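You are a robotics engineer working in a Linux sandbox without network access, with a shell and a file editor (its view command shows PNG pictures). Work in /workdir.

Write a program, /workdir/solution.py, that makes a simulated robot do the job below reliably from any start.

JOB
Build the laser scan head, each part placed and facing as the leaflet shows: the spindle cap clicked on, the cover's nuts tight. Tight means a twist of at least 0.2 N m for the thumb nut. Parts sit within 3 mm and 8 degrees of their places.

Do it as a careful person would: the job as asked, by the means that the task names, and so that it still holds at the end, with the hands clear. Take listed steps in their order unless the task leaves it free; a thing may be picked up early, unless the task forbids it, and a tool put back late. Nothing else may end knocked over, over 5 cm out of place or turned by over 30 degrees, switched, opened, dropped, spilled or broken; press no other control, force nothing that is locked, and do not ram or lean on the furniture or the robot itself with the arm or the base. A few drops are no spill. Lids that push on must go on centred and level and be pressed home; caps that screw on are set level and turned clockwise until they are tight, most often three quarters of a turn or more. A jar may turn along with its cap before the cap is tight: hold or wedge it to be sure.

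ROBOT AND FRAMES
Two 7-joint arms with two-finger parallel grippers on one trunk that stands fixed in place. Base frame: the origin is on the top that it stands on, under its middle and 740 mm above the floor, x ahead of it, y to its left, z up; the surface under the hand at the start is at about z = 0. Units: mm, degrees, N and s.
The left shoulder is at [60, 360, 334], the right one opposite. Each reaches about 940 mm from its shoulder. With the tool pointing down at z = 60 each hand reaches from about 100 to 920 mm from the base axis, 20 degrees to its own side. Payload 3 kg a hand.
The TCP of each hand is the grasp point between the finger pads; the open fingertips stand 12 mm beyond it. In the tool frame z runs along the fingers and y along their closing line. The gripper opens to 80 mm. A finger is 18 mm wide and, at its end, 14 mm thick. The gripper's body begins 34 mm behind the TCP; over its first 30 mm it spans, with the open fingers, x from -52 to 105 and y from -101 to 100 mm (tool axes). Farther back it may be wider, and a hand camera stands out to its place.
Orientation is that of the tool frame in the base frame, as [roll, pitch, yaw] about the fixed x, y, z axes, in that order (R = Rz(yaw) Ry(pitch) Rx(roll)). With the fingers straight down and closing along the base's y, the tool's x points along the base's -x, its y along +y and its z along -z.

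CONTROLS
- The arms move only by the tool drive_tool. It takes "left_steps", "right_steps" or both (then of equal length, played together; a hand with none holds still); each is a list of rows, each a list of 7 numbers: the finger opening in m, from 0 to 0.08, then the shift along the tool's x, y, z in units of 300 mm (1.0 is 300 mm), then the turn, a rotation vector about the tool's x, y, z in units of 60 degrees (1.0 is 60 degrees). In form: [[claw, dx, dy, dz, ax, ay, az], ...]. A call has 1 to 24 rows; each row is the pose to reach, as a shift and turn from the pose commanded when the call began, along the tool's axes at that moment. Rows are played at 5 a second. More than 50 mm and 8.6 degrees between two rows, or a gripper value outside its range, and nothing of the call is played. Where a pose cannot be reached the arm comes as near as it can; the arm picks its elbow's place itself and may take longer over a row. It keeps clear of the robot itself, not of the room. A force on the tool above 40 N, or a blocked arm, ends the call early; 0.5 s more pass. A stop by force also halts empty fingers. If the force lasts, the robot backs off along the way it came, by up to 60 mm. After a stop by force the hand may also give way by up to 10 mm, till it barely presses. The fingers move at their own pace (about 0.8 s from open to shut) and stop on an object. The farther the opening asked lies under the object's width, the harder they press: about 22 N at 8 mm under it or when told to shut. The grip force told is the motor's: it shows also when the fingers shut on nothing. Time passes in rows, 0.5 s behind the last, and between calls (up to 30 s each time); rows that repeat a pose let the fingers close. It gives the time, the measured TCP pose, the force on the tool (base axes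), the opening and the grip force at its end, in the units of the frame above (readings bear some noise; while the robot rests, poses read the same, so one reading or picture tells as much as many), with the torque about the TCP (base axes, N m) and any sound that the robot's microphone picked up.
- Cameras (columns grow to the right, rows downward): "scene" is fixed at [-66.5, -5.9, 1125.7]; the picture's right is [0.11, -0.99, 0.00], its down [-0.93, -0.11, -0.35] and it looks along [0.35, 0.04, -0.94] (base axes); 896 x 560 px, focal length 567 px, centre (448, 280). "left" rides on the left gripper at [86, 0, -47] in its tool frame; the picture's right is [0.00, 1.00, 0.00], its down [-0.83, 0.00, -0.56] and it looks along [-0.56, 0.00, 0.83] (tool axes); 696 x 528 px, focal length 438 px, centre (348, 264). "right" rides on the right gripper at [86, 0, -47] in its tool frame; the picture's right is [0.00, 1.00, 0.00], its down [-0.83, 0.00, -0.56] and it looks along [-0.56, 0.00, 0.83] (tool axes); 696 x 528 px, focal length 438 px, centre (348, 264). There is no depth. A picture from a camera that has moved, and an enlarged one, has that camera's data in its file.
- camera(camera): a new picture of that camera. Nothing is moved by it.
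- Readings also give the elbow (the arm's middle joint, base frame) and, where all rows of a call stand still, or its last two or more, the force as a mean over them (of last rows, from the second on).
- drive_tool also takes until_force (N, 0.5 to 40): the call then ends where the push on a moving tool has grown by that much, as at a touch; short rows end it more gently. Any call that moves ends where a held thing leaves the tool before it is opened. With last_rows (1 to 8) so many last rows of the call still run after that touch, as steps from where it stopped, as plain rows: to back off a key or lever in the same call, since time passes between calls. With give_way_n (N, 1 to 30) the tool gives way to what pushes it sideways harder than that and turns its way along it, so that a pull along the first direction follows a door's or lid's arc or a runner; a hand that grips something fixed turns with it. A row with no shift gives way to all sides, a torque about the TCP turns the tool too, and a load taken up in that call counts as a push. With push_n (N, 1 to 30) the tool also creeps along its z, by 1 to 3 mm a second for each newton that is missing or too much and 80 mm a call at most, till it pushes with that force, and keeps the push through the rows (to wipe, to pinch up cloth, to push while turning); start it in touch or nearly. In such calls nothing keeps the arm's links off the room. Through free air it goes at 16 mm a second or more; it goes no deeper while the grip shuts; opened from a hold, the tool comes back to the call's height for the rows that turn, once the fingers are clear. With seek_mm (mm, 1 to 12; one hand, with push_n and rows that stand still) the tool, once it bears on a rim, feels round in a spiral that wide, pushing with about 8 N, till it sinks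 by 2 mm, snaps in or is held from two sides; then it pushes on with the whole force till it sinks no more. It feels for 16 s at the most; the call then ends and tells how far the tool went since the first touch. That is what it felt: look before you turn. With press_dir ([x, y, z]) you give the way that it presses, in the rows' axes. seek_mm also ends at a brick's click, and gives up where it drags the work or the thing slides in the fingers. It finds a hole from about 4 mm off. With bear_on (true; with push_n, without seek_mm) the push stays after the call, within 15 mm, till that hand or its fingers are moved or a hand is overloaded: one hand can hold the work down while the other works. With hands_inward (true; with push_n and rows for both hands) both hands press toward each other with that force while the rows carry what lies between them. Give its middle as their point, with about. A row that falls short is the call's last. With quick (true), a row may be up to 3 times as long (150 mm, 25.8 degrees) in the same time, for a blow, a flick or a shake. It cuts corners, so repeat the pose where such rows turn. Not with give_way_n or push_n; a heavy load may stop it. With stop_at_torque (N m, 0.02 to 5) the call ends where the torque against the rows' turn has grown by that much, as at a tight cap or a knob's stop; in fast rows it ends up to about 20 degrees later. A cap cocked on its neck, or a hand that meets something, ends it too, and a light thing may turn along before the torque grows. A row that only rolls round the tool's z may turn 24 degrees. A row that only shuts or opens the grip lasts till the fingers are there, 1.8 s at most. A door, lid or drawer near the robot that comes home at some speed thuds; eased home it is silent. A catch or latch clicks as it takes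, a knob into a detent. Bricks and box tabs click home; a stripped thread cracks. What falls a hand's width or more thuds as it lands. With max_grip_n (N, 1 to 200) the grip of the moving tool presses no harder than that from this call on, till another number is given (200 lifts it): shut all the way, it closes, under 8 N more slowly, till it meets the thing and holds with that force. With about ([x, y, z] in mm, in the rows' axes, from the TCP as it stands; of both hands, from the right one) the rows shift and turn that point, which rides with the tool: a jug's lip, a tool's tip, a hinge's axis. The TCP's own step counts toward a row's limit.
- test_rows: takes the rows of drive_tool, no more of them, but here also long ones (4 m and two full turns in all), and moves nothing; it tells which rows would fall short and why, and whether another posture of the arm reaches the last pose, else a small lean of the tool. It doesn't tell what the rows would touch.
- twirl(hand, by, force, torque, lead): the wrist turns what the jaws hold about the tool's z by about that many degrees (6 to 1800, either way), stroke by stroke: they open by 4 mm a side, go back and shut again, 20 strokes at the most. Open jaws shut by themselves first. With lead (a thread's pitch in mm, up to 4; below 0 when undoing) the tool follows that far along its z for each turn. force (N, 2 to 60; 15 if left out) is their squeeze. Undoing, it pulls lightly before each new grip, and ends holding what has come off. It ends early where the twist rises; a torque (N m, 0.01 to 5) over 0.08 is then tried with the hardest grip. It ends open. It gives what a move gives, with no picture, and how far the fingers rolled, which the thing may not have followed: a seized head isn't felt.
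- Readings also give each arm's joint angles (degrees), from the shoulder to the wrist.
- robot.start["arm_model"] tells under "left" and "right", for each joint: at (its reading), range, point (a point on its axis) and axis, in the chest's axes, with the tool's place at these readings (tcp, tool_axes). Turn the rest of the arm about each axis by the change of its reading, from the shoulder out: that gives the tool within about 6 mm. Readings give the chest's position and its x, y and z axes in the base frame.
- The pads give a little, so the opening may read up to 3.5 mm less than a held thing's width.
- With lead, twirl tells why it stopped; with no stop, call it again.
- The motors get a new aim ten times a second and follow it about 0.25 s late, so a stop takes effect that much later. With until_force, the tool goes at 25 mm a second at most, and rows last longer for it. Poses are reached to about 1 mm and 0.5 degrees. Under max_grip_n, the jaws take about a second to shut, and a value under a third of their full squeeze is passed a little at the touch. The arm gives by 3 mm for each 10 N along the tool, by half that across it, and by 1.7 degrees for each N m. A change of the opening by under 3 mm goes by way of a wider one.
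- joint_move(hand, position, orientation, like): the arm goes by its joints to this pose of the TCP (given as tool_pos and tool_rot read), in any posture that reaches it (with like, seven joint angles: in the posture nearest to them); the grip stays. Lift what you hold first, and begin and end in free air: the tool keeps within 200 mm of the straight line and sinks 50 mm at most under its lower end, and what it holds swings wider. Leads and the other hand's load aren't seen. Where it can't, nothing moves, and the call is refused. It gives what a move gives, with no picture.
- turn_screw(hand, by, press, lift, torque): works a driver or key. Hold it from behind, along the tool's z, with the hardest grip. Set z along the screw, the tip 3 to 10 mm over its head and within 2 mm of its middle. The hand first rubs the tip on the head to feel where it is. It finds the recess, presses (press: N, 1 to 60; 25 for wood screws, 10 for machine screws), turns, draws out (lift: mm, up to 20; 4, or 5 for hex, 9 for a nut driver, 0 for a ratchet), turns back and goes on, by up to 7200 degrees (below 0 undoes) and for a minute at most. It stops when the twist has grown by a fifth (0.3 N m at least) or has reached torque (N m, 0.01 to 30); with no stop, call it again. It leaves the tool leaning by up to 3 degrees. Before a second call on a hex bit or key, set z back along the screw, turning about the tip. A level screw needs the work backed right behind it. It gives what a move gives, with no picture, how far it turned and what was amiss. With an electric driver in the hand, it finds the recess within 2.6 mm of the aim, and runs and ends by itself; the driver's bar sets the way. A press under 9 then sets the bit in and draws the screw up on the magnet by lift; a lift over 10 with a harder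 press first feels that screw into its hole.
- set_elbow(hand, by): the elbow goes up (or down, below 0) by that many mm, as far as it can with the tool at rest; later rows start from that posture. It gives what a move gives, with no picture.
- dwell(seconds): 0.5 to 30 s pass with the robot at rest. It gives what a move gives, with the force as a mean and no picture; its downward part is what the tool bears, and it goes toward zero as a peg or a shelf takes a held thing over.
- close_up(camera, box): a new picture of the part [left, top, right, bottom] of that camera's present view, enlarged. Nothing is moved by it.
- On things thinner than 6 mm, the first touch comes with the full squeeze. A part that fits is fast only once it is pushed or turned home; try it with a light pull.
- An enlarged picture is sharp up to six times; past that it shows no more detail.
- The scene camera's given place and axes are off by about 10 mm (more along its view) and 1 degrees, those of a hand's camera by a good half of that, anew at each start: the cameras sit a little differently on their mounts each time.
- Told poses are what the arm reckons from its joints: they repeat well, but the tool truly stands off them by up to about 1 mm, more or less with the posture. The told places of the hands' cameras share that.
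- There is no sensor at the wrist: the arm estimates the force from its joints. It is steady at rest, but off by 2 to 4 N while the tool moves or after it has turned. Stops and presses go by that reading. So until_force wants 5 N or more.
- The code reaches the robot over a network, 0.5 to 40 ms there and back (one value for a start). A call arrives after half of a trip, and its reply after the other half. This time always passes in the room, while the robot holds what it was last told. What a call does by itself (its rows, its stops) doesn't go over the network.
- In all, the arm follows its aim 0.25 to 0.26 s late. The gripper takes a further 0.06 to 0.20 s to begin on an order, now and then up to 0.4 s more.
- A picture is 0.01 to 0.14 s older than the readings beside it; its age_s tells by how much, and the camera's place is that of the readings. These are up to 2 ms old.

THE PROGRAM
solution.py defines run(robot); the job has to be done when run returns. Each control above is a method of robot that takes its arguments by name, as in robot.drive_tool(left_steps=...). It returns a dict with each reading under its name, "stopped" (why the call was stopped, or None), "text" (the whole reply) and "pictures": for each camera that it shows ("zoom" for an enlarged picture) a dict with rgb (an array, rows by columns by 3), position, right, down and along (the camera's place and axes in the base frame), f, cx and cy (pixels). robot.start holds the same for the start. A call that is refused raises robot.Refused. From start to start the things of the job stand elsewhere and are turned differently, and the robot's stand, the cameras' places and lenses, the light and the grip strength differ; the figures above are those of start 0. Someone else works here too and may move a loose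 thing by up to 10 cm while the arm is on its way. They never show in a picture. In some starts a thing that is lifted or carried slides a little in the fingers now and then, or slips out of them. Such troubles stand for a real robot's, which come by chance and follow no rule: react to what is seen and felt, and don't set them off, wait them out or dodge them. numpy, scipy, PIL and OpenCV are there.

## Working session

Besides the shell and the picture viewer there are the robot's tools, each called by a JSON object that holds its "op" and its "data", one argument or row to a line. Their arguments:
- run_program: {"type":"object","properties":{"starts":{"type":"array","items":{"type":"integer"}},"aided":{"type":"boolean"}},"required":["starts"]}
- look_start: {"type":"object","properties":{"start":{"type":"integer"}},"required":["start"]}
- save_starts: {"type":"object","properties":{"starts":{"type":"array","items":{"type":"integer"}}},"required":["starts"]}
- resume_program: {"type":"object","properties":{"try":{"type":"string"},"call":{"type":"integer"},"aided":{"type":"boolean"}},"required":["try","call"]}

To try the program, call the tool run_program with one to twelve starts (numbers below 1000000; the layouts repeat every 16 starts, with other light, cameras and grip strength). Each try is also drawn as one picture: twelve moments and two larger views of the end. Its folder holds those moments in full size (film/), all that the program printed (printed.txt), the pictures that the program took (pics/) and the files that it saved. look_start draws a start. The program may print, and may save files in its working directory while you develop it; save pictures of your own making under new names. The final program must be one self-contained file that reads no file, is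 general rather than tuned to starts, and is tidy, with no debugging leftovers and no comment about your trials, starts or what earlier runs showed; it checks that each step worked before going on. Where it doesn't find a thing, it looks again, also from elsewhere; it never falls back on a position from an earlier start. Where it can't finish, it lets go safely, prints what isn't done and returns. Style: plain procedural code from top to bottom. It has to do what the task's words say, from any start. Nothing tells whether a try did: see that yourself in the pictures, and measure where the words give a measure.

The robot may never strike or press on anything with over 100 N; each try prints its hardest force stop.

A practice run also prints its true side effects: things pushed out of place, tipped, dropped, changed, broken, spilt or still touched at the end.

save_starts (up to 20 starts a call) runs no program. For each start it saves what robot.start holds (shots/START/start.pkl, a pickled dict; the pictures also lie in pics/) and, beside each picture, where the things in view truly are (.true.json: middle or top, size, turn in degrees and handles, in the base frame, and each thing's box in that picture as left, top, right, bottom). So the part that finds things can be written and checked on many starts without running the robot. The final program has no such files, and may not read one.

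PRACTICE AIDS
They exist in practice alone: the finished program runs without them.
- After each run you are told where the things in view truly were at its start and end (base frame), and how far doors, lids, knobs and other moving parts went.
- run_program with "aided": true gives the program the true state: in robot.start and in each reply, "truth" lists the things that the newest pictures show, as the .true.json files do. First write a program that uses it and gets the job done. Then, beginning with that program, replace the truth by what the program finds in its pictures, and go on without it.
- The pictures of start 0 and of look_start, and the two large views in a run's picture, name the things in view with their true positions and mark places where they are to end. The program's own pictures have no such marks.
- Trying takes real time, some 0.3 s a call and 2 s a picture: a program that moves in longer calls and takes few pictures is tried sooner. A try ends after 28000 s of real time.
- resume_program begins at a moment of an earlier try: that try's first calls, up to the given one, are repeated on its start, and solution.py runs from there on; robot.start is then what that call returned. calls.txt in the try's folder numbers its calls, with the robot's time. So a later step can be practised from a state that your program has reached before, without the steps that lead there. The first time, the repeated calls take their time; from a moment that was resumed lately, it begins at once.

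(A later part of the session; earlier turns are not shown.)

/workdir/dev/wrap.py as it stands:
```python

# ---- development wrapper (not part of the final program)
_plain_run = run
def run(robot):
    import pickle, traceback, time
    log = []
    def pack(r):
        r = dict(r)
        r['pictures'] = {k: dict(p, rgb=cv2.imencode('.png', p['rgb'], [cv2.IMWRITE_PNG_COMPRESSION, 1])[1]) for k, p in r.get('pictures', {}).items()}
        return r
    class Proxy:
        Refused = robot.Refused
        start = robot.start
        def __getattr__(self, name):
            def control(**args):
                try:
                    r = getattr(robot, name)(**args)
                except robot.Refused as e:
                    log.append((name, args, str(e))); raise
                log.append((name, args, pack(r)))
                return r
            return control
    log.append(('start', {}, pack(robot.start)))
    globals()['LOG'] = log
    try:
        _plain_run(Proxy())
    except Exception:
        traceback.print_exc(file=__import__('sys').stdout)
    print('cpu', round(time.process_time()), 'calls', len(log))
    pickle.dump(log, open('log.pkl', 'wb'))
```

```bash
cd /workdir; python dev/odd.py 029 | cut -c1-150 | sed -n '/029_start84/,$p' | grep -v "chassis anew\|find again\|  hold\| hold " | head -150
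```

```text
== 029_start84
corner m [124] leads corner mirror [(1060, [262.0, 325.0]), (434, [415.0, 712.0]), (-77, [352.0, -142.0])]
corner m [141] lies False corner mirror 1466 0.81 [ 0. -0. 1.] off truth [-0.6 -0.14 0.25] yaw 0.6 tilt 0.1/0
collimat [193] LOST collimator lens 0.0 stopped (left hand): the held thing left the tool; the commanded pose is now the measured one None
collimat [228] leads collimator lens [(1603, [381.0, -60.0]), (-101, [245.0, 332.0]), (-111, [395.0, 60.0])]
collimat [248] lies False collimator lens 1525 0.81 [1. 0. 0.] off truth [-17.4 -10.6 7.01] yaw 41.4 tilt 89.9/90
collimat [248] PLAN collimator lens ('collimator lens', 'left', 'turn', 11.8, 43.0, 120, [21.0, 28.0, 17.0, 120.0, 26.0, 49.0, -133.0])
collimat [262] SLID 0.58 0.85
collimat [289] lies False collimator lens 1732 0.93 [-0. -0. 1.] off truth [-0.67 -0.48 0.19] yaw 0.3 tilt 0.1/0
spindle  [408] TEST DROP spindle cap 84
spindle  [410] LOST spindle cap 0.0 None None
spindle  [445] leads spindle cap [(-71, [346.0, -188.0]), (-76, [183.0, 157.0]), (-84, [402.0, 47.0])]
spindle  [465] lies False spindle cap 357 0.91 [0.06 0.5 0.86] off truth [-2.4 2.12 6.83] yaw 4.3 tilt 30.3/30
spindle  [488] PLAN spindle cap ('spindle cap', 'left', 'turn', 8.9, 31.0, 174, [44.0, 34.0, 1.0, 103.0, 1.0, 79.0, -177.0])
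spindle  [502] LOST spindle cap 0.0 stopped (left hand): the held thing left the tool; the commanded pose is now the measured one None
spindle  [536] leads spindle cap [(1056, [444.0, -92.0]), (-47, [221.0, 293.0]), (-47, [390.0, -306.0])]
spindle  [556] lies False spindle cap 971 0.81 [-0.01 -0. 1. ] off truth [-0.28 -0.25 0.11] yaw 8.1 tilt 0.5/0
scan len [639] SLID 0.09 0.85
clear co [662] TEST DROP clear cover 84
clear co [664] LOST clear cover 0.0 None None
clear co [697] leads clear cover [(-169, [62.0, -28.0]), (-531, [349.0, -151.0]), (-600, [408.0, 725.0])]
clear co [717] lies False clear cover 2573 0.75 [-0.08 -0.14 0.99] off truth [-1.12 0.93 22.48] yaw 0.1 tilt 9.1/9
thumb nu [783] LOST thumb nut 1 0.0 None None
thumb nu [805] leads thumb nut 1 [(1321, [422.0, -267.0]), (101, [188.0, -12.0]), (74, [412.0, 696.0])]
thumb nu [828] lies False thumb nut 1 947 0.73 [-0.01 -0. 1. ] off truth [0.19 0.72 0.04] yaw 0.4 tilt 0.3/0
  strokes -70 [('1830', '140', 'N'), ('1941', '111', 'S'), ('1961', '11', 'S'), ('1981', '14', 'S')]
  strokes -70 [('1972', '141', 'N'), ('1992', '1', 'S'), ('2012', '3', 'S'), ('2032', '1', 'S')]
== 029_start85
laser mo [101] leads laser module [(1961, [510.0, 271.0]), (-263, [358.0, 355.0]), (-328, [342.0, 241.0])]
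laser mo [121] lies False laser module 3425 0.83 [ 0. -0. 1.] off truth [-0.43 -0.45 0.1 ] yaw 0.3 tilt 0.2/0
slit pla [208] TEST DROP slit plate 85
slit pla [210] LOST slit plate 0.0 None None
slit pla [243] leads slit plate [(-41, [135.0, 2.0]), (-48, [359.0, 372.0]), (-59, [380.0, -63.0])]
slit pla [266] lies False slit plate 692 0.64 [-0.01 0. 1. ] off truth [-0.21 0.34 0.92] yaw -0.0 tilt 0.3/0
beam sen [413] TEST DROP beam sensor 85
beam sen [415] LOST beam sensor 0.0 None None
beam sen [450] leads beam sensor [(-84, [164.0, -11.0]), (-86, [359.0, -107.0]), (-115, [407.0, -39.0])]
beam sen [473] lies False beam sensor 578 0.83 [-0.84 0.01 0.54] off truth [ 9.1 -7.79 13.22] yaw -0.3 tilt 57.4/57
beam sen [493] PLAN beam sensor ('beam sensor', 'left', 'turn', 7.8, 33.0, 123, [51.0, 3.0, 0.0, 151.0, 2.0, 26.0, 9.0])
beam sen [536] lies False beam sensor 1042 0.86 [ 0. -0. 1.] off truth [-0.43 0.64 -0.29] yaw 0.5 tilt 0.0/0
clear co [636] down True [ 0.3 -0.64 10.37] [-0.3, -0.2, -2.7] None
clear co [637] down True [ 0.2 -0.44 10.27] [-0.1, -0.7, -3.1] None
clear co [638] SEEK stopped in row 2 (left hand): it sank and bears again, or is held from two sides; the commanded pose is now the measured one [-0.8
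thumb nu [663] TEST DROP thumb nut 1 85
thumb nu [665] LOST thumb nut 1 0.0 None None
thumb nu [698] leads thumb nut 1 [(33, [423.0, -25.0]), (-11, [375.0, -85.0]), (-91, [110.0, -511.0])]
thumb nu [718] lies False thumb nut 1 765 0.74 [-0. 0.01 -1. ] off truth [-0.46 -0.22 18.11] yaw -6.0 tilt 179.7/180
thumb nu [744] PLAN thumb nut 1 ('thumb nut 1', 'right', 'turn', 20.2, 37.6, 48, [66.0, 34.0, 5.0, 99.0, 8.0, 94.0, 11.0])
thumb nu [783] lies False thumb nut 1 881 0.66 [-0.37 -0.93 -0.01] off truth [ 5.86 6.84 17.35] yaw 0.2 tilt 90.5/90
thumb nu [783] PLAN thumb nut 1 ('thumb nut 1', 'right', 'turn', 9.2, 37.4, 90, [61.0, 32.0, -0.0, 109.0, -0.0, 39.0, 12.0])
thumb nu [791] shut 24.5 of 26.40179916629549 22.7
thumb nu [821] lies False thumb nut 1 810 0.66 [0.82 0.23 0.53] off truth [ 5.34 5.22 15.34] yaw 2.5 tilt 58.0/58
thumb nu [821] PLAN thumb nut 1 ('thumb nut 1', 'right', 'turn', 6.2, 37.6, 122, [62.0, 32.0, -0.0, 109.0, -0.0, 40.0, 17.0])
thumb nu [859] lies False thumb nut 1 999 0.61 [-0. 0. 1.] off truth [-0.5 -0.26 -0.54] yaw 5.3 tilt 0.2/0
  strokes -70 [('1832', '139', 'N'), ('1938', '106', 'S'), ('1990', '51', 'S'), ('2010', '9', 'S')]
  strokes -45 [('281', '141', 'N'), ('1678', '130', 'S'), ('1805', '126', 'S'), ('1926', '121', 'S')]
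== 029_start87
laser mo [74] TEST DROP laser module 87
laser mo [76] LOST laser module 0.0 None None
laser mo [108] leads laser module [(-431, [375.0, 51.0]), (-437, [423.0, 28.0]), (-537, [384.0, 127.0])]
laser mo [125] lies False laser module 1570 0.75 [-0. 0.97 0.24] off truth [-3.83 20.12 12.87] yaw 0.6 tilt 75.8/76
laser mo [145] PLAN laser module ('laser module', 'left', 'turn', 8.1, 60.6, 145, [74.0, 28.0, -3.0, 114.0, -5.0, 79.0, -7.0])
laser mo [158] SLID 0.74 0.89
laser mo [183] lies False laser module 3259 0.64 [0.01 0. 1. ] off truth [0.13 0.55 0.36] yaw -0.1 tilt 0.4/0
polygon  [322] TEST DROP polygon mirror 87
polygon  [324] LOST polygon mirror 0.0 None None
polygon  [359] leads polygon mirror [(1212, [225.0, -128.0]), (110, [251.0, -120.0]), (12, [408.0, 28.0])]
polygon  [379] lies False polygon mirror 298 0.21 [ 0.03 -0.04 1. ] off truth [ 1.28 -0.26 3.59] yaw 1.4 tilt 2.7/164
scan len [486] TEST DROP scan lens 87
scan len [488] LOST scan lens 0.0 None None
scan len [523] leads scan lens [(661, [393.0, 734.0]), (305, [58.0, 34.0]), (-189, [375.0, 27.0])]
scan len [544] lies False scan lens -382 0.27 [ 1. -0.01 0.02] off truth [ 62.15 734.45 -5.51] yaw 18.7 tilt 88.9/90
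== 029_start88
laser mo [67] LOST laser module 0.0 None None
laser mo [100] leads laser module [(1700, [433.0, 173.0]), (-365, [348.0, 525.0]), (-422, [337.0, 549.0])]
laser mo [122] lies False laser module 1998 0.7 [-0. -1. -0.01] off truth [ -8.06 -19.18 13.11] yaw 0.3 tilt 90.5/90
laser mo [122] PLAN laser module ('laser module', 'right', 'turn', 11.5, 60.6, 120, [57.0, 58.0, -2.0, 59.0, -4.0, 93.0, -190.0])
laser mo [134] LOST laser module 0.0 stopped (right hand): the held thing left the tool; the commanded pose is now the measured one thud
laser mo [166] leads laser module [(1499, [414.0, -330.0]), (1486, [389.0, -330.0]), (-443, [350.0, 271.0])]
laser mo [191] lies False laser module 1860 0.63 [-0.86 -0. 0.51] off truth [14.75 -5.44 25.83] yaw 0.4 tilt 59.2/59
laser mo [191] PLAN laser module ('laser module', 'left', 'turn', 5.0, 37.1, 151, [87.0, 46.0, -22.0, 95.0, -21.0, 25.0, 73.0])
laser mo [234] lies False laser module 2817 0.58 [-0. 0. 1.] off truth [-0.02 0.19 0.38] yaw 0.7 tilt 0.2/0
corner m [270] TEST DROP corner mirror 88
corner m [272] LOST corner mirror 0.0 None None
corner m [305] leads corner mirror [(177, [326.0, 575.0]), (-178, [438.0, 102.0]), (-207, [427.0, 48.0])]
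corner m [326] lies False corner mirror 66 0.21 [-0.04 -0.01 -1. ] off truth [100.35 494.77 16.1 ] yaw 163.1 tilt 177.7/0
spindle  [516] TEST DROP spindle cap 88
spindle  [518] LOST spindle cap 0.0 None None
spindle  [551] leads spindle cap [(-53, [344.0, 520.0]), (-73, [240.0, 342.0]), (-92, [356.0, 265.0])]
spindle  [573] lies False spindle cap 424 0.88 [-0.01 -0. 1. ] off truth [-0.03 -0.46 -0.09] yaw -8.7 tilt 0.5/0
clear co [703] TEST DROP clear cover 88
clear co [705] LOST clear cover 0.0 None None
clear co [740] leads clear cover [(-179, [65.0, 6.0]), (-183, [66.0, 4.0]), (-379, [457.0, 42.0])]
clear co [760] lies False clear cover 1933 0.84 [-0.06 -0.09 0.99] off truth [ 0.04 -0.77 14.87] yaw 0.4 tilt 6.1/6
  strokes -69 [('1827', '140', 'N'), ('1941', '113', 'S'), ('1961', '11', 'S'), ('1981', '13', 'S')]
  strokes -69 [('1830', '140', 'N'), ('1886', '57', 'S'), ('1937', '51', 'S'), ('1957', '13', 'S')]
== 029_start89
corner m [95] down True [0.34 0.13 7.63] [2.4, -2.3, 0.0] None
corner m [96] down True [ 0.24 -0.27 7.43] [-0.7, 0.5, -0.9] None
corner m [97] SEEK stopped in row 2 (right hand): it sank and bears again, or is held from two sides; the commanded pose is now the measured one [-0.7
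collimat [116] TEST DROP collimator lens 89
collimat [118] LOST collimator lens 0.0 None None
collimat [150] leads collimator lens [(1184, [282.0, 197.0]), (-95, [360.0, 292.0]), (-96, [416.0, 85.0])]
collimat [172] lies False collimator lens 1280 0.61 [-0. -1. 0.] off truth [20.93 -1.02 15.87] yaw 0.2 tilt 89.9/90
collimat [172] PLAN collimator lens ('collimator lens', 'right', 'turn', 12.8, 25.2, 105, [87.0, 25.0, -12.0, 121.0, -18.0, 33.0, 94.0])
collimat [213] lies False collimator lens 1513 0.71 [-0. 0. 1.] off truth [ 0.12 0.7 -0. ] yaw -1.2 tilt 0.2/0
polygon  [301] shut 0.0 of 46.8 27.0
polygon  [302] LOST polygon mirror 0.0 None None
polygon  [302] SNAGGED None [0.3, 1.3, -0.2]
polygon  [338] leads polygon mirror [(1666, [458.0, 319.0]), (1501, [460.0, 319.0]), (-45, [400.0, 164.0])]
polygon  [358] lies False polygon mirror 1388 0.71 [-0. -0.01 1. ] off truth [0.01 0.58 0.23] yaw -0.2 tilt 0.5/0
spindle  [434] leads spindle cap [(965, [340.0, 380.0]), (-69, [430.0, 67.0]), (-104, [353.0, 234.0])]
spindle  [456] lies False spindle cap 890 0.83 [ 0.01 -0. 1. ] off truth [-0.53 0.17 0.41] yaw 6.2 tilt 0.4/0
beam sen [501] TEST DROP beam sensor 89
beam sen [503] LOST beam sensor 0.0 None None
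beam sen [535] leads beam sensor [(-111, [147.0, -25.0]), (-112, [402.0, 36.0]), (-115, [311.0, -278.0])]
== 029_start91
laser mo [73] TEST DROP laser module 91
laser mo [75] LOST laser module 0.0 None None
laser mo [107] leads laser module [(-387, [542.0, 36.0]), (-441, [315.0, 385.0]), (-475, [136.0, 57.0])]
laser mo [127] lies False laser module 2775 0.68 [ 0. -0. 1.] off truth [ 0.75 -0.37 -0.22] yaw -0.3 tilt 0.1/0
beam sha [248] TEST DROP beam shaper 91
beam sha [250] LOST beam shaper 0.0 None None
beam sha [282] leads beam shaper [(-142, [260.0, 209.0]), (-154, [61.0, 18.0]), (-272, [410.0, -190.0])]
beam sha [302] lies False beam shaper 1818 0.87 [ 1. 0. -0.01] off truth [-16.57 -7.57 7.02] yaw 60.6 tilt 90.4/90
beam sha [322] PLAN beam shaper ('beam shaper', 'left', 'turn', 23.0, 46.0, 90, [57.0, 16.0, 4.0, 140.0, 6.0, 10.0, -13.0])
beam sha [364] lies False beam shaper 2239 0.72 [1. 0. 0.] off truth [-13.05 -12.83 7.06] yaw -10.2 tilt 89.9/90
beam sha [364] PLAN beam shaper ('beam shaper', 'right', 'turn', 8.4, 43.0, 120, [9.0, 15.0, 7.0, 137.0, -19.0, 57.0, -195.0])
beam sha [377] SLID 0.67 0.92
beam sha [404] lies False beam shaper 1938 0.84 [ 0. -0. 1.] off truth [0.11 0.25 0.12] yaw -0.4 tilt 0.3/0
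spindle  [480] SLID 0.21 0.79
scan len [545] TEST DROP scan lens 91
scan len [547] LOST scan lens 0.0 None None
scan len [580] leads scan lens [(520, [269.0, 734.0]), (391, [421.0, 742.0]), (-258, [560.0, 56.0])]
scan len [601] lies False scan lens 782 0.29 [1. 0. 0.03] off truth [-147.27 751.95 -6.19] yaw 40.3 tilt 88.4/19
scan len [665] PLAN scan lens ('scan lens', 'right', 'turn', 11.1, 67.0, 177, [52.0, 21.0, -4.0, 118.0, -7.0, 56.0, 2.0])
scan len [680] LOST scan lens 0.0 None None
scan len [713] leads scan lens [(3369, [204.0, 50.0]), (3360, [204.0, 51.0]), (336, [424.0, 742.0])]
scan len [739] lies False scan lens 2982 0.78 [1. 0. 0.] off truth [17.87 0.28 8.02] yaw -21.6 tilt 89.9/90
scan len [739] PLAN scan lens ('scan lens', 'right', 'turn', 1.9, 67.0, 90, [73.0, 7.0, 0.0, 151.0, 0.0, 22.0, 71.0])
scan len [777] lies False scan lens 2989 0.86 [ 1. -0. 0.] off truth [17.54 0.34 8.12] yaw 16.6 tilt 89.9/90
scan len [777] PLAN scan lens ('scan lens', 'right', 'turn', 11.6, 67.0, 105, [119.0, 10.0, -40.0, 151.0, -24.0, 20.0, 102.0])
scan len [815] lies False scan lens 2414 0.88 [-0. 0. 1.] off truth [0.46 0.38 0.19] yaw 0.0 tilt 0.1/0
clear co [836] PLAN clear cover ('clear cover', 'left', 'push', 4.7, 30.0, 165, [73.0, 66.0, 8.0, 47.0, 8.0, 68.0, -97.0])
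clear co [873] SLID 0.72 0.93
thumb nu [900] LOST thumb nut 1 4.3 None None
thumb nu [934] leads thumb nut 1 [(1285, [550.0, -294.0]), (192, [616.0, 177.0]), (31, [68.0, 24.0])]
thumb nu [956] lies False thumb nut 1 886 0.66 [ 0. -0.01 1. ] off truth [ 0.2 0.39 -0.14] yaw -2.4 tilt 0.5/0
  strokes -70 [('1685', '140', 'N'), ('1823', '138', 'S'), ('1920', '97', 'S'), ('1961', '41', 'S')]
  strokes -90 [('1910', '140', 'N'), ('1986', '76', 'S'), ('2006', '7', 'S'), ('2026', '1', 'S')]
```

```bash
cd /workdir; for s in 80 81 82 84 85 88 91; do echo == $s; grep "on stud\|roll room\|\] stroke" runs/029_start$s/notes.txt | sed 's/stopped in row \([0-9]*\) .*limit at 40 N[^[]*/F40 row\1 /; s/  */ /g' | cut -c1-110; done
```

```text
== 80
[1508] on stud [ 0.38 -0.05 6.75] [-0.31 -0.27 17.58]
[1514] roll room 0.0 80.0
[1517] stroke 80 0 80 None [-0.5 -0.17 0.03] [2.8, -0.5, 0.6] 25.6 0 None
[1519] stroke 162 -1 81 None [-0.54 0.01 0.43] [-1.6, 0.8, 2.9] 26.3 0 None
[1521] stroke 243 -1 81 None [-0.19 -0.09 0.23] [-1.0, 1.4, 1.9] 25.9 0 None
[1559] stroke 1697 0 80 None [-0.27 -0.29 -1.87] [-1.5, -0.8, -6.2] 24.5 0 None
[1561] stroke 1778 0 81 None [-1.03 -0.07 -0.28] [-0.6, -3.4, 0.6] 25.6 0 None
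[1564] stroke 1858 0 80 None [-1.19 -0.83 -0.47] [-1.1, 3.2, -6.6] 25.9 0 None
[1566] stroke 1906 0 48 STOP [-0.77 -1.13 -0.77] [-6.2, -8.4, 13.8] 26.3 0 None
[1568] stroke 1926 0 2 STOP [-0.4 -0.83 -0.57] [-2.9, -1.4, 7.1] 25.9 0 None
[1570] stroke 1946 0 1 STOP [-0.38 -0.52 -0.67] [-1.1, -2.6, 0.0] 25.6 0 None
[1593] on stud [ 0.26 -0.14 5.93] [ 0.29 -0.12 17.64]
[1599] roll room -70.0 70.0
[1602] stroke 140 -69 140 None [ 0.07 -0.25 -0.22] [-1.0, 4.1, -1.9] 25.2 0 None
[1604] stroke 280 -70 140 None [-2.33 -1.19 -0.64] [-8.2, -2.6, -2.2] 24.5 0 None
[1627] stroke 1687 -71 141 None [ 0.04 0.12 -0.02] [-0.9, -0.3, -1.5] 26.3 0 None
[1629] stroke 1828 -70 141 None [ 0.04 0.07 -0.82] [2.1, 0.9, -0.3] 25.9 0 None
[1631] stroke 1967 -70 140 None [-0.05 0.07 -0.62] [-1.5, 1.4, -2.2] 25.9 0 None
[1633] stroke 1987 -69 1 STOP [ 0.55 -0.05 0.68] [-1.5, -1.2, -1.0] 24.5 0 None
[1635] stroke 2007 -70 2 STOP [ 0.29 0.08 -0.42] [1.0, 1.3, -0.2] 24.5 0 None
[1637] stroke 2027 -71 3 STOP [ 0.11 -0.04 -0.52] [2.4, 1.0, 1.4] 24.5 0 None
== 81
[726] on stud [-0.44 -0.08 6.06] [ 0.13 -0.11 17.63]
[732] roll room -70.0 70.0
[735] stroke 141 -70 141 None [ 0.16 -0.08 -0.41] [4.5, -0.7, -1.4] 25.0 0 None
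[737] stroke 282 -71 141 None [ 0.23 -0.1 -0.31] [2.9, 1.0, -2.2] 25.6 0 None
[759] stroke 1688 -70 140 None [-0.12 -0.2 0.39] [2.8, 2.8, 0.6] 24.6 0 None
[761] stroke 1829 -70 140 None [ 0.22 0.02 -0.21] [6.5, 2.2, -2.7] 24.6 0 None
[763] stroke 1970 -71 141 None [ 0.08 -0.01 -0.21] [4.5, 1.0, -1.2] 24.6 0 None
[765] stroke 1990 -70 7 STOP [ 0.58 -0.17 0.19] [1.4, 2.3, -0.4] 24.6 0 None
[767] stroke 2010 -71 10 STOP [ 0.68 -0.1 0.09] [-1.0, 1.3, -1.1] 24.8 0 None
[769] stroke 2030 -70 11 STOP [ 0.68 -0.08 -0.11] [0.6, -1.9, 1.4] 25.0 0 None
[1112] on stud [-0.2 -0.31 6.2 ] [-0.19 0.26 17.14]
[1118] roll room -25.0 115.0
[1121] stroke 140 -25 140 None [ 0.07 0.12 -0.16] [-1.2, 1.5, 0.2] 26.2 0 None
[1123] stroke 281 -26 141 None [ 0.17 0.07 -0.36] [1.6, 1.0, 0.2] 26.4 0 None
[1143] stroke 1686 -25 139 None [-0.33 0.26 -0.16] [-1.3, 0.5, 1.5] 24.6 0 None
[1145] stroke 1827 -25 141 None [-0.12 0.06 -0.56] [-1.4, 1.1, -2.0] 24.6 0 None
[1147] stroke 1924 -25 97 STOP [ 0.12 -0.25 0.04] [-0.3, 1.7, 0.5] 24.6 0 None
[1149] stroke 1944 -26 19 STOP [-0.1 -0.24 -0.16] [2.1, -0.5, -1.0] 24.6 0 None
[1151] stroke 1967 -26 23 STOP [ 0.07 -0.35 -0.36] [-1.1, -0.1, 0.2] 25.2 0 None
== 82
[750] on stud [-0.4 -0.4 6.19] [-0.4 -0.1 17.04]
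[756] roll room -70.0 70.0
[759] stroke 140 -70 140 None [-0.01 0.26 -0.06] [1.8, 3.0, 0.4] 24.9 0 None
[761] stroke 281 -70 141 None [ 0.06 -0.08 0.44] [2.0, 1.4, 0.8] 25.5 0 None
[784] stroke 1687 -70 140 None [-0.43 0.06 -0.16] [4.2, 5.7, 2.6] 24.5 0 None
[786] stroke 1828 -70 141 None [-0.36 -0.04 -0.66] [5.0, 7.0, 1.9] 24.3 0 None
[788] stroke 1914 -71 86 STOP [-0.11 0.32 -0.06] [3.3, -0.6, 0.2] 24.5 0 None
[790] stroke 1961 -70 47 STOP [-0.25 -0.02 -0.16] [3.3, 1.5, -0.4] 24.5 0 None
[792] stroke 1981 -71 14 STOP [ 0.11 -0.08 -0.06] [-0.3, 0.7, 0.6] 24.5 0 None
[815] on stud [-0.37 0.16 5.87] [-0.71 0.09 18.31]
[821] roll room -70.0 70.0
[824] stroke 140 -70 140 None [-0.91 2.01 -1.12] [5.8, -1.5, -0.4] 24.9 0 None
[826] stroke 281 -71 141 None [-0.59 1.12 -1.22] [3.9, -0.1, -3.4] 25.6 0 None
[831] stroke 562 -70 141 F40 row8 [-1.61 -0.36 -1.62] [-6.5, -12.8, 33.2] 26.2 1 None
[848] stroke 1688 -71 142 STOP [-2.19 -0.32 -1.42] [-6.8, -9.4, 28.2] 24.5 1 None
[851] stroke 1817 -70 129 STOP [-1.77 -0.21 -1.94] [3.3, 1.7, -5.5] 24.5 1 None
[854] stroke 1956 -70 139 STOP [-1.17 -0.27 -0.63] [1.7, 0.3, 0.0] 24.5 1 None
== 84
[848] on stud [-0.21 0.9 6.14] [ 0.08 -0.35 17.58]
[854] roll room -70.0 70.0
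[857] stroke 140 -70 140 None [-0.96 -0.12 0.32] [1.5, 5.4, -2.6] 24.6 0 None
[859] stroke 281 -71 141 None [-0.64 0.2 -0.08] [-0.8, 2.8, -0.5] 25.5 0 None
[880] stroke 1690 -71 141 None [-0.38 0.04 -0.58] [-2.8, 1.1, 0.5] 26.0 0 None
[882] stroke 1830 -70 140 None [-0.29 0.06 -0.48] [-2.1, 1.0, 0.6] 26.2 0 None
[884] stroke 1941 -71 111 STOP [-0.09 0.13 -0.08] [0.0, -1.0, -1.1] 26.0 0 None
[887] stroke 1961 -70 11 STOP [-0.94 -0.56 0.22] [2.4, 1.3, -0.2] 24.5 0 None
[889] stroke 1981 -71 14 STOP [-0.77 -0.33 0.02] [-1.5, 0.7, 0.6] 24.5 0 None
[909] on stud [-0.28 0.58 5.82] [ 0.25 0.04 17.07]
[915] roll room -70.0 70.0
[918] stroke 140 -70 140 None [-0.41 -0.31 -0.61] [0.5, 3.4, -0.9] 26.0 0 None
[920] stroke 282 -71 141 None [ 0.68 0.15 -0.41] [0.1, 0.7, 0.7] 26.5 0 None
[941] stroke 1690 -71 141 None [ 0.13 0.23 -0.41] [-2.3, 2.0, 0.0] 26.2 0 None
[943] stroke 1831 -70 141 None [-0.54 0.15 -0.51] [-1.4, 2.5, -0.9] 26.0 0 None
[945] stroke 1972 -71 141 None [ 0.17 -0.09 -0.61] [-2.2, 1.6, 1.2] 26.3 0 None
[947] stroke 1992 -70 1 STOP [-0.54 0.2 -0.21] [-1.0, 3.3, 1.6] 26.3 0 None
[949] stroke 2012 -71 3 STOP [-0.63 0.07 -0.31] [-0.4, -2.1, -0.5] 26.3 0 None
[951] stroke 2032 -71 1 STOP [-0.56 -0.17 -0.31] [-2.8, -2.2, 1.3] 26.3 0 None
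== 85
[876] on stud [-0.54 -0.62 6.07] [-0.16 0.22 17.51]
[882] roll room -70.0 70.0
[885] stroke 141 -70 141 None [0.64 0.26 0.08] [-0.5, -6.2, 0.3] 25.2 0 None
[887] stroke 282 -71 141 None [0.51 0.07 0.58] [0.2, -6.2, -0.7] 25.7 0 None
[909] stroke 1692 -70 141 None [ 0.4 0.23 -0.22] [-2.0, -9.8, 3.2] 24.7 0 None
[912] stroke 1832 -70 139 None [-1.12 0.01 0.58] [-7.4, -3.1, 0.6] 24.7 0 None
[914] stroke 1938 -71 106 STOP [-1.1 -0.36 -0.13] [-1.1, -4.9, 0.9] 24.7 0 None
[917] stroke 1990 -70 51 STOP [-0.51 -0.46 -0.32] [0.1, -2.2, 0.1] 24.7 0 None
[919] stroke 2010 -71 9 STOP [-0.4 -0.59 -0.32] [-0.7, 2.8, -0.7] 24.7 0 None
[942] on stud [ 0.68 -0.01 6.34] [-0.29 -0.12 17.12]
[948] roll room -45.0 95.0
[951] stroke 140 -45 140 None [-0.13 0.12 -0.04] [-1.3, 1.0, -2.3] 26.5 0 None
[953] stroke 281 -46 141 None [-0.34 -0.01 -0.84] [-1.1, 0.4, -4.7] 26.5 0 None
[975] stroke 1678 -46 130 STOP [-0.84 0.1 -0.34] [-2.2, 1.3, -2.6] 24.7 0 None
[977] stroke 1805 -45 126 STOP [-0.12 -0.22 -0.74] [-3.6, -0.2, -5.7] 24.7 0 None
[980] stroke 1926 -45 121 STOP [-0.05 0.1 0.26] [-2.6, -3.5, -3.9] 25.2 0 None
== 88
[836] on stud [-0.33 0.06 6.32] [-0.46 0.3 17.08]
[842] roll room -70.0 70.0
[845] stroke 139 -69 139 None [ 0.1 -0.2 0.11] [2.0, 2.9, 0.3] 26.1 0 None
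[847] stroke 280 -70 141 None [-0. 0.09 -0.69] [3.6, 3.6, 1.5] 25.7 0 None
[868] stroke 1687 -70 141 None [-1.34 -0.04 -0.5 ] [4.0, 12.8, 0.7] 25.7 0 None
[870] stroke 1827 -70 140 None [-0.95 0.19 -0.7 ] [2.8, 9.5, 2.3] 26.1 0 None
[872] stroke 1941 -70 113 STOP [-0.92 -0.53 0. ] [4.3, 8.7, -0.1] 26.1 0 None
[874] stroke 1961 -71 11 STOP [ 0.37 -0.84 -0.19] [0.3, 0.5, -0.2] 24.4 0 None
[876] stroke 1981 -70 13 STOP [ 0.26 -0.44 -0.29] [1.8, 2.1, -0.2] 24.4 0 None
[916] on stud [-0.58 -0.89 6.31] [-0.22 0.11 18.05]
[922] roll room -70.0 70.0
[925] stroke 139 -69 139 None [-1.76 0.29 -0.04] [-5.7, -2.3, 2.3] 25.1 0 None
[928] stroke 279 -70 140 None [-0.62 0.25 -0.54] [-0.4, 1.4, 0.9] 24.4 0 None
[950] stroke 1690 -71 141 None [-1.41 0.11 -0.43] [-5.9, -0.5, 3.5] 24.4 0 None
[952] stroke 1830 -70 140 None [-1.76 0.13 -0.23] [-5.2, -1.2, 2.3] 24.4 0 None
[954] stroke 1886 -70 57 STOP [-0.82 -0.75 -0.03] [-0.6, 0.1, 0.8] 24.4 0 None
[956] stroke 1937 -70 51 STOP [-0.33 -0.5 -0.13] [-1.1, -0.2, 0.8] 25.7 0 None
[958] stroke 1957 -71 13 STOP [ 0.17 -0.34 -0.44] [-0.3, -0.3, -0.8] 26.1 0 None
== 91
[973] on stud [0.22 0.23 6.22] [-0.67 0.25 17.76]
[979] roll room -70.0 70.0
[982] stroke 140 -70 140 None [ 0.96 0.37 -0.41] [1.5, -5.0, -0.4] 24.8 0 None
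[985] stroke 280 -70 140 None [-0.45 0.16 -0.51] [1.0, 3.9, -2.1] 25.4 0 None
[1010] stroke 1685 -70 140 None [-1.24 0.25 -0.51] [-7.9, 5.6, -2.3] 24.4 0 None
[1012] stroke 1823 -70 138 STOP [-0.95 -0.06 -0.41] [0.1, -1.0, -1.1] 24.4 0 None
[1015] stroke 1920 -70 97 STOP [-1.3 -0.11 -0.72] [-2.2, 3.0, -2.5] 24.4 0 None
[1018] stroke 1961 -69 41 STOP [-0.98 -0.16 -0.11] [-2.3, 1.6, 1.6] 24.8 0 None
[1039] on stud [-0.08 -0.07 6.38] [-0.45 0. 16.84]
[1045] roll room -90.0 50.0
[1048] stroke 140 -90 140 None [ 0.96 -0.3 0.41] [-1.7, -2.6, -1.6] 25.7 0 None
[1051] stroke 280 -90 140 None [-0.13 0.16 -1.28] [0.3, -1.1, -2.8] 26.1 0 None
[1071] stroke 1677 -91 125 STOP [-0.68 -0.26 -0.88] [-4.8, -0.1, -0.9] 24.4 0 None
[1073] stroke 1770 -90 93 STOP [ 0.02 -0.38 -0.88] [-2.2, 0.6, -2.6] 25.7 0 None
[1076] stroke 1910 -90 140 None [-0.65 0.36 -0.29] [-2.9, 2.2, -4.3] 24.4 0 None
[1079] stroke 1986 -90 76 STOP [-0.56 -0.31 0.31] [-0.3, -0.8, 0.5] 24.4 0 None
[1081] stroke 2006 -91 7 STOP [ 0.11 -0.42 0.32] [0.6, -1.1, 0.8] 25.7 0 None
[1083] stroke 2026 -90 1 STOP [ 0.03 -0.18 0.32] [-2.6, -1.6, 0.3] 24.8 0 None
```

```bash
cd /workdir && ls src dev && wc -l src/* && cat build.sh
```

```text
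dev:
calls.py
colours.npy
colours.py
devlib.py
dims.py
edit.py
jj.py
kin0.py
lib.py
mk_mounts.py
mounts.pkl
notes.py
nuts.py
odd.py
plan0.py
resume.sh
survey_mounts.pkl
survey_run.py
t1.py
t2.py
t3.py
t_again.py
t_big.py
t_drop.py
t_find.py
t_plan.py
t_survey.py
t_turn.py
t_why.py
t_why2.py
topmap.py
tr.py
txt.py
v.py
vv.py
wrap.py
x1.py
x2.py
x_drop.py
x_hand.py
x_resume.py
xlib.py

src:
00_head.py
10_shapes.py
15_things.py
20_edges.py
30_arm.py
40_motion.py
45_views.py
50_search.py
60_survey.py
62_lost.py
65_plans.py
70_handling.py
90_run.py
    88 src/00_head.py
    88 src/10_shapes.py
   170 src/15_things.py
    86 src/20_edges.py
   109 src/30_arm.py
   245 src/40_motion.py
    70 src/45_views.py
   131 src/50_search.py
   183 src/60_survey.py
    68 src/62_lost.py
   271 src/65_plans.py
   428 src/70_handling.py
    41 src/90_run.py
  1978 total
#!/bin/bash
# ./build.sh [dev|final] [extra file]
cd /workdir
if [ "$1" = final ]; then cat src/*.py | grep -v '# DEV$' > solution.py; else cat src/*.py dev/notes.py $2 dev/wrap.py > solution.py; fi
python -c "import ast;ast.parse(open('solution.py').read())" && wc -l solution.py
```

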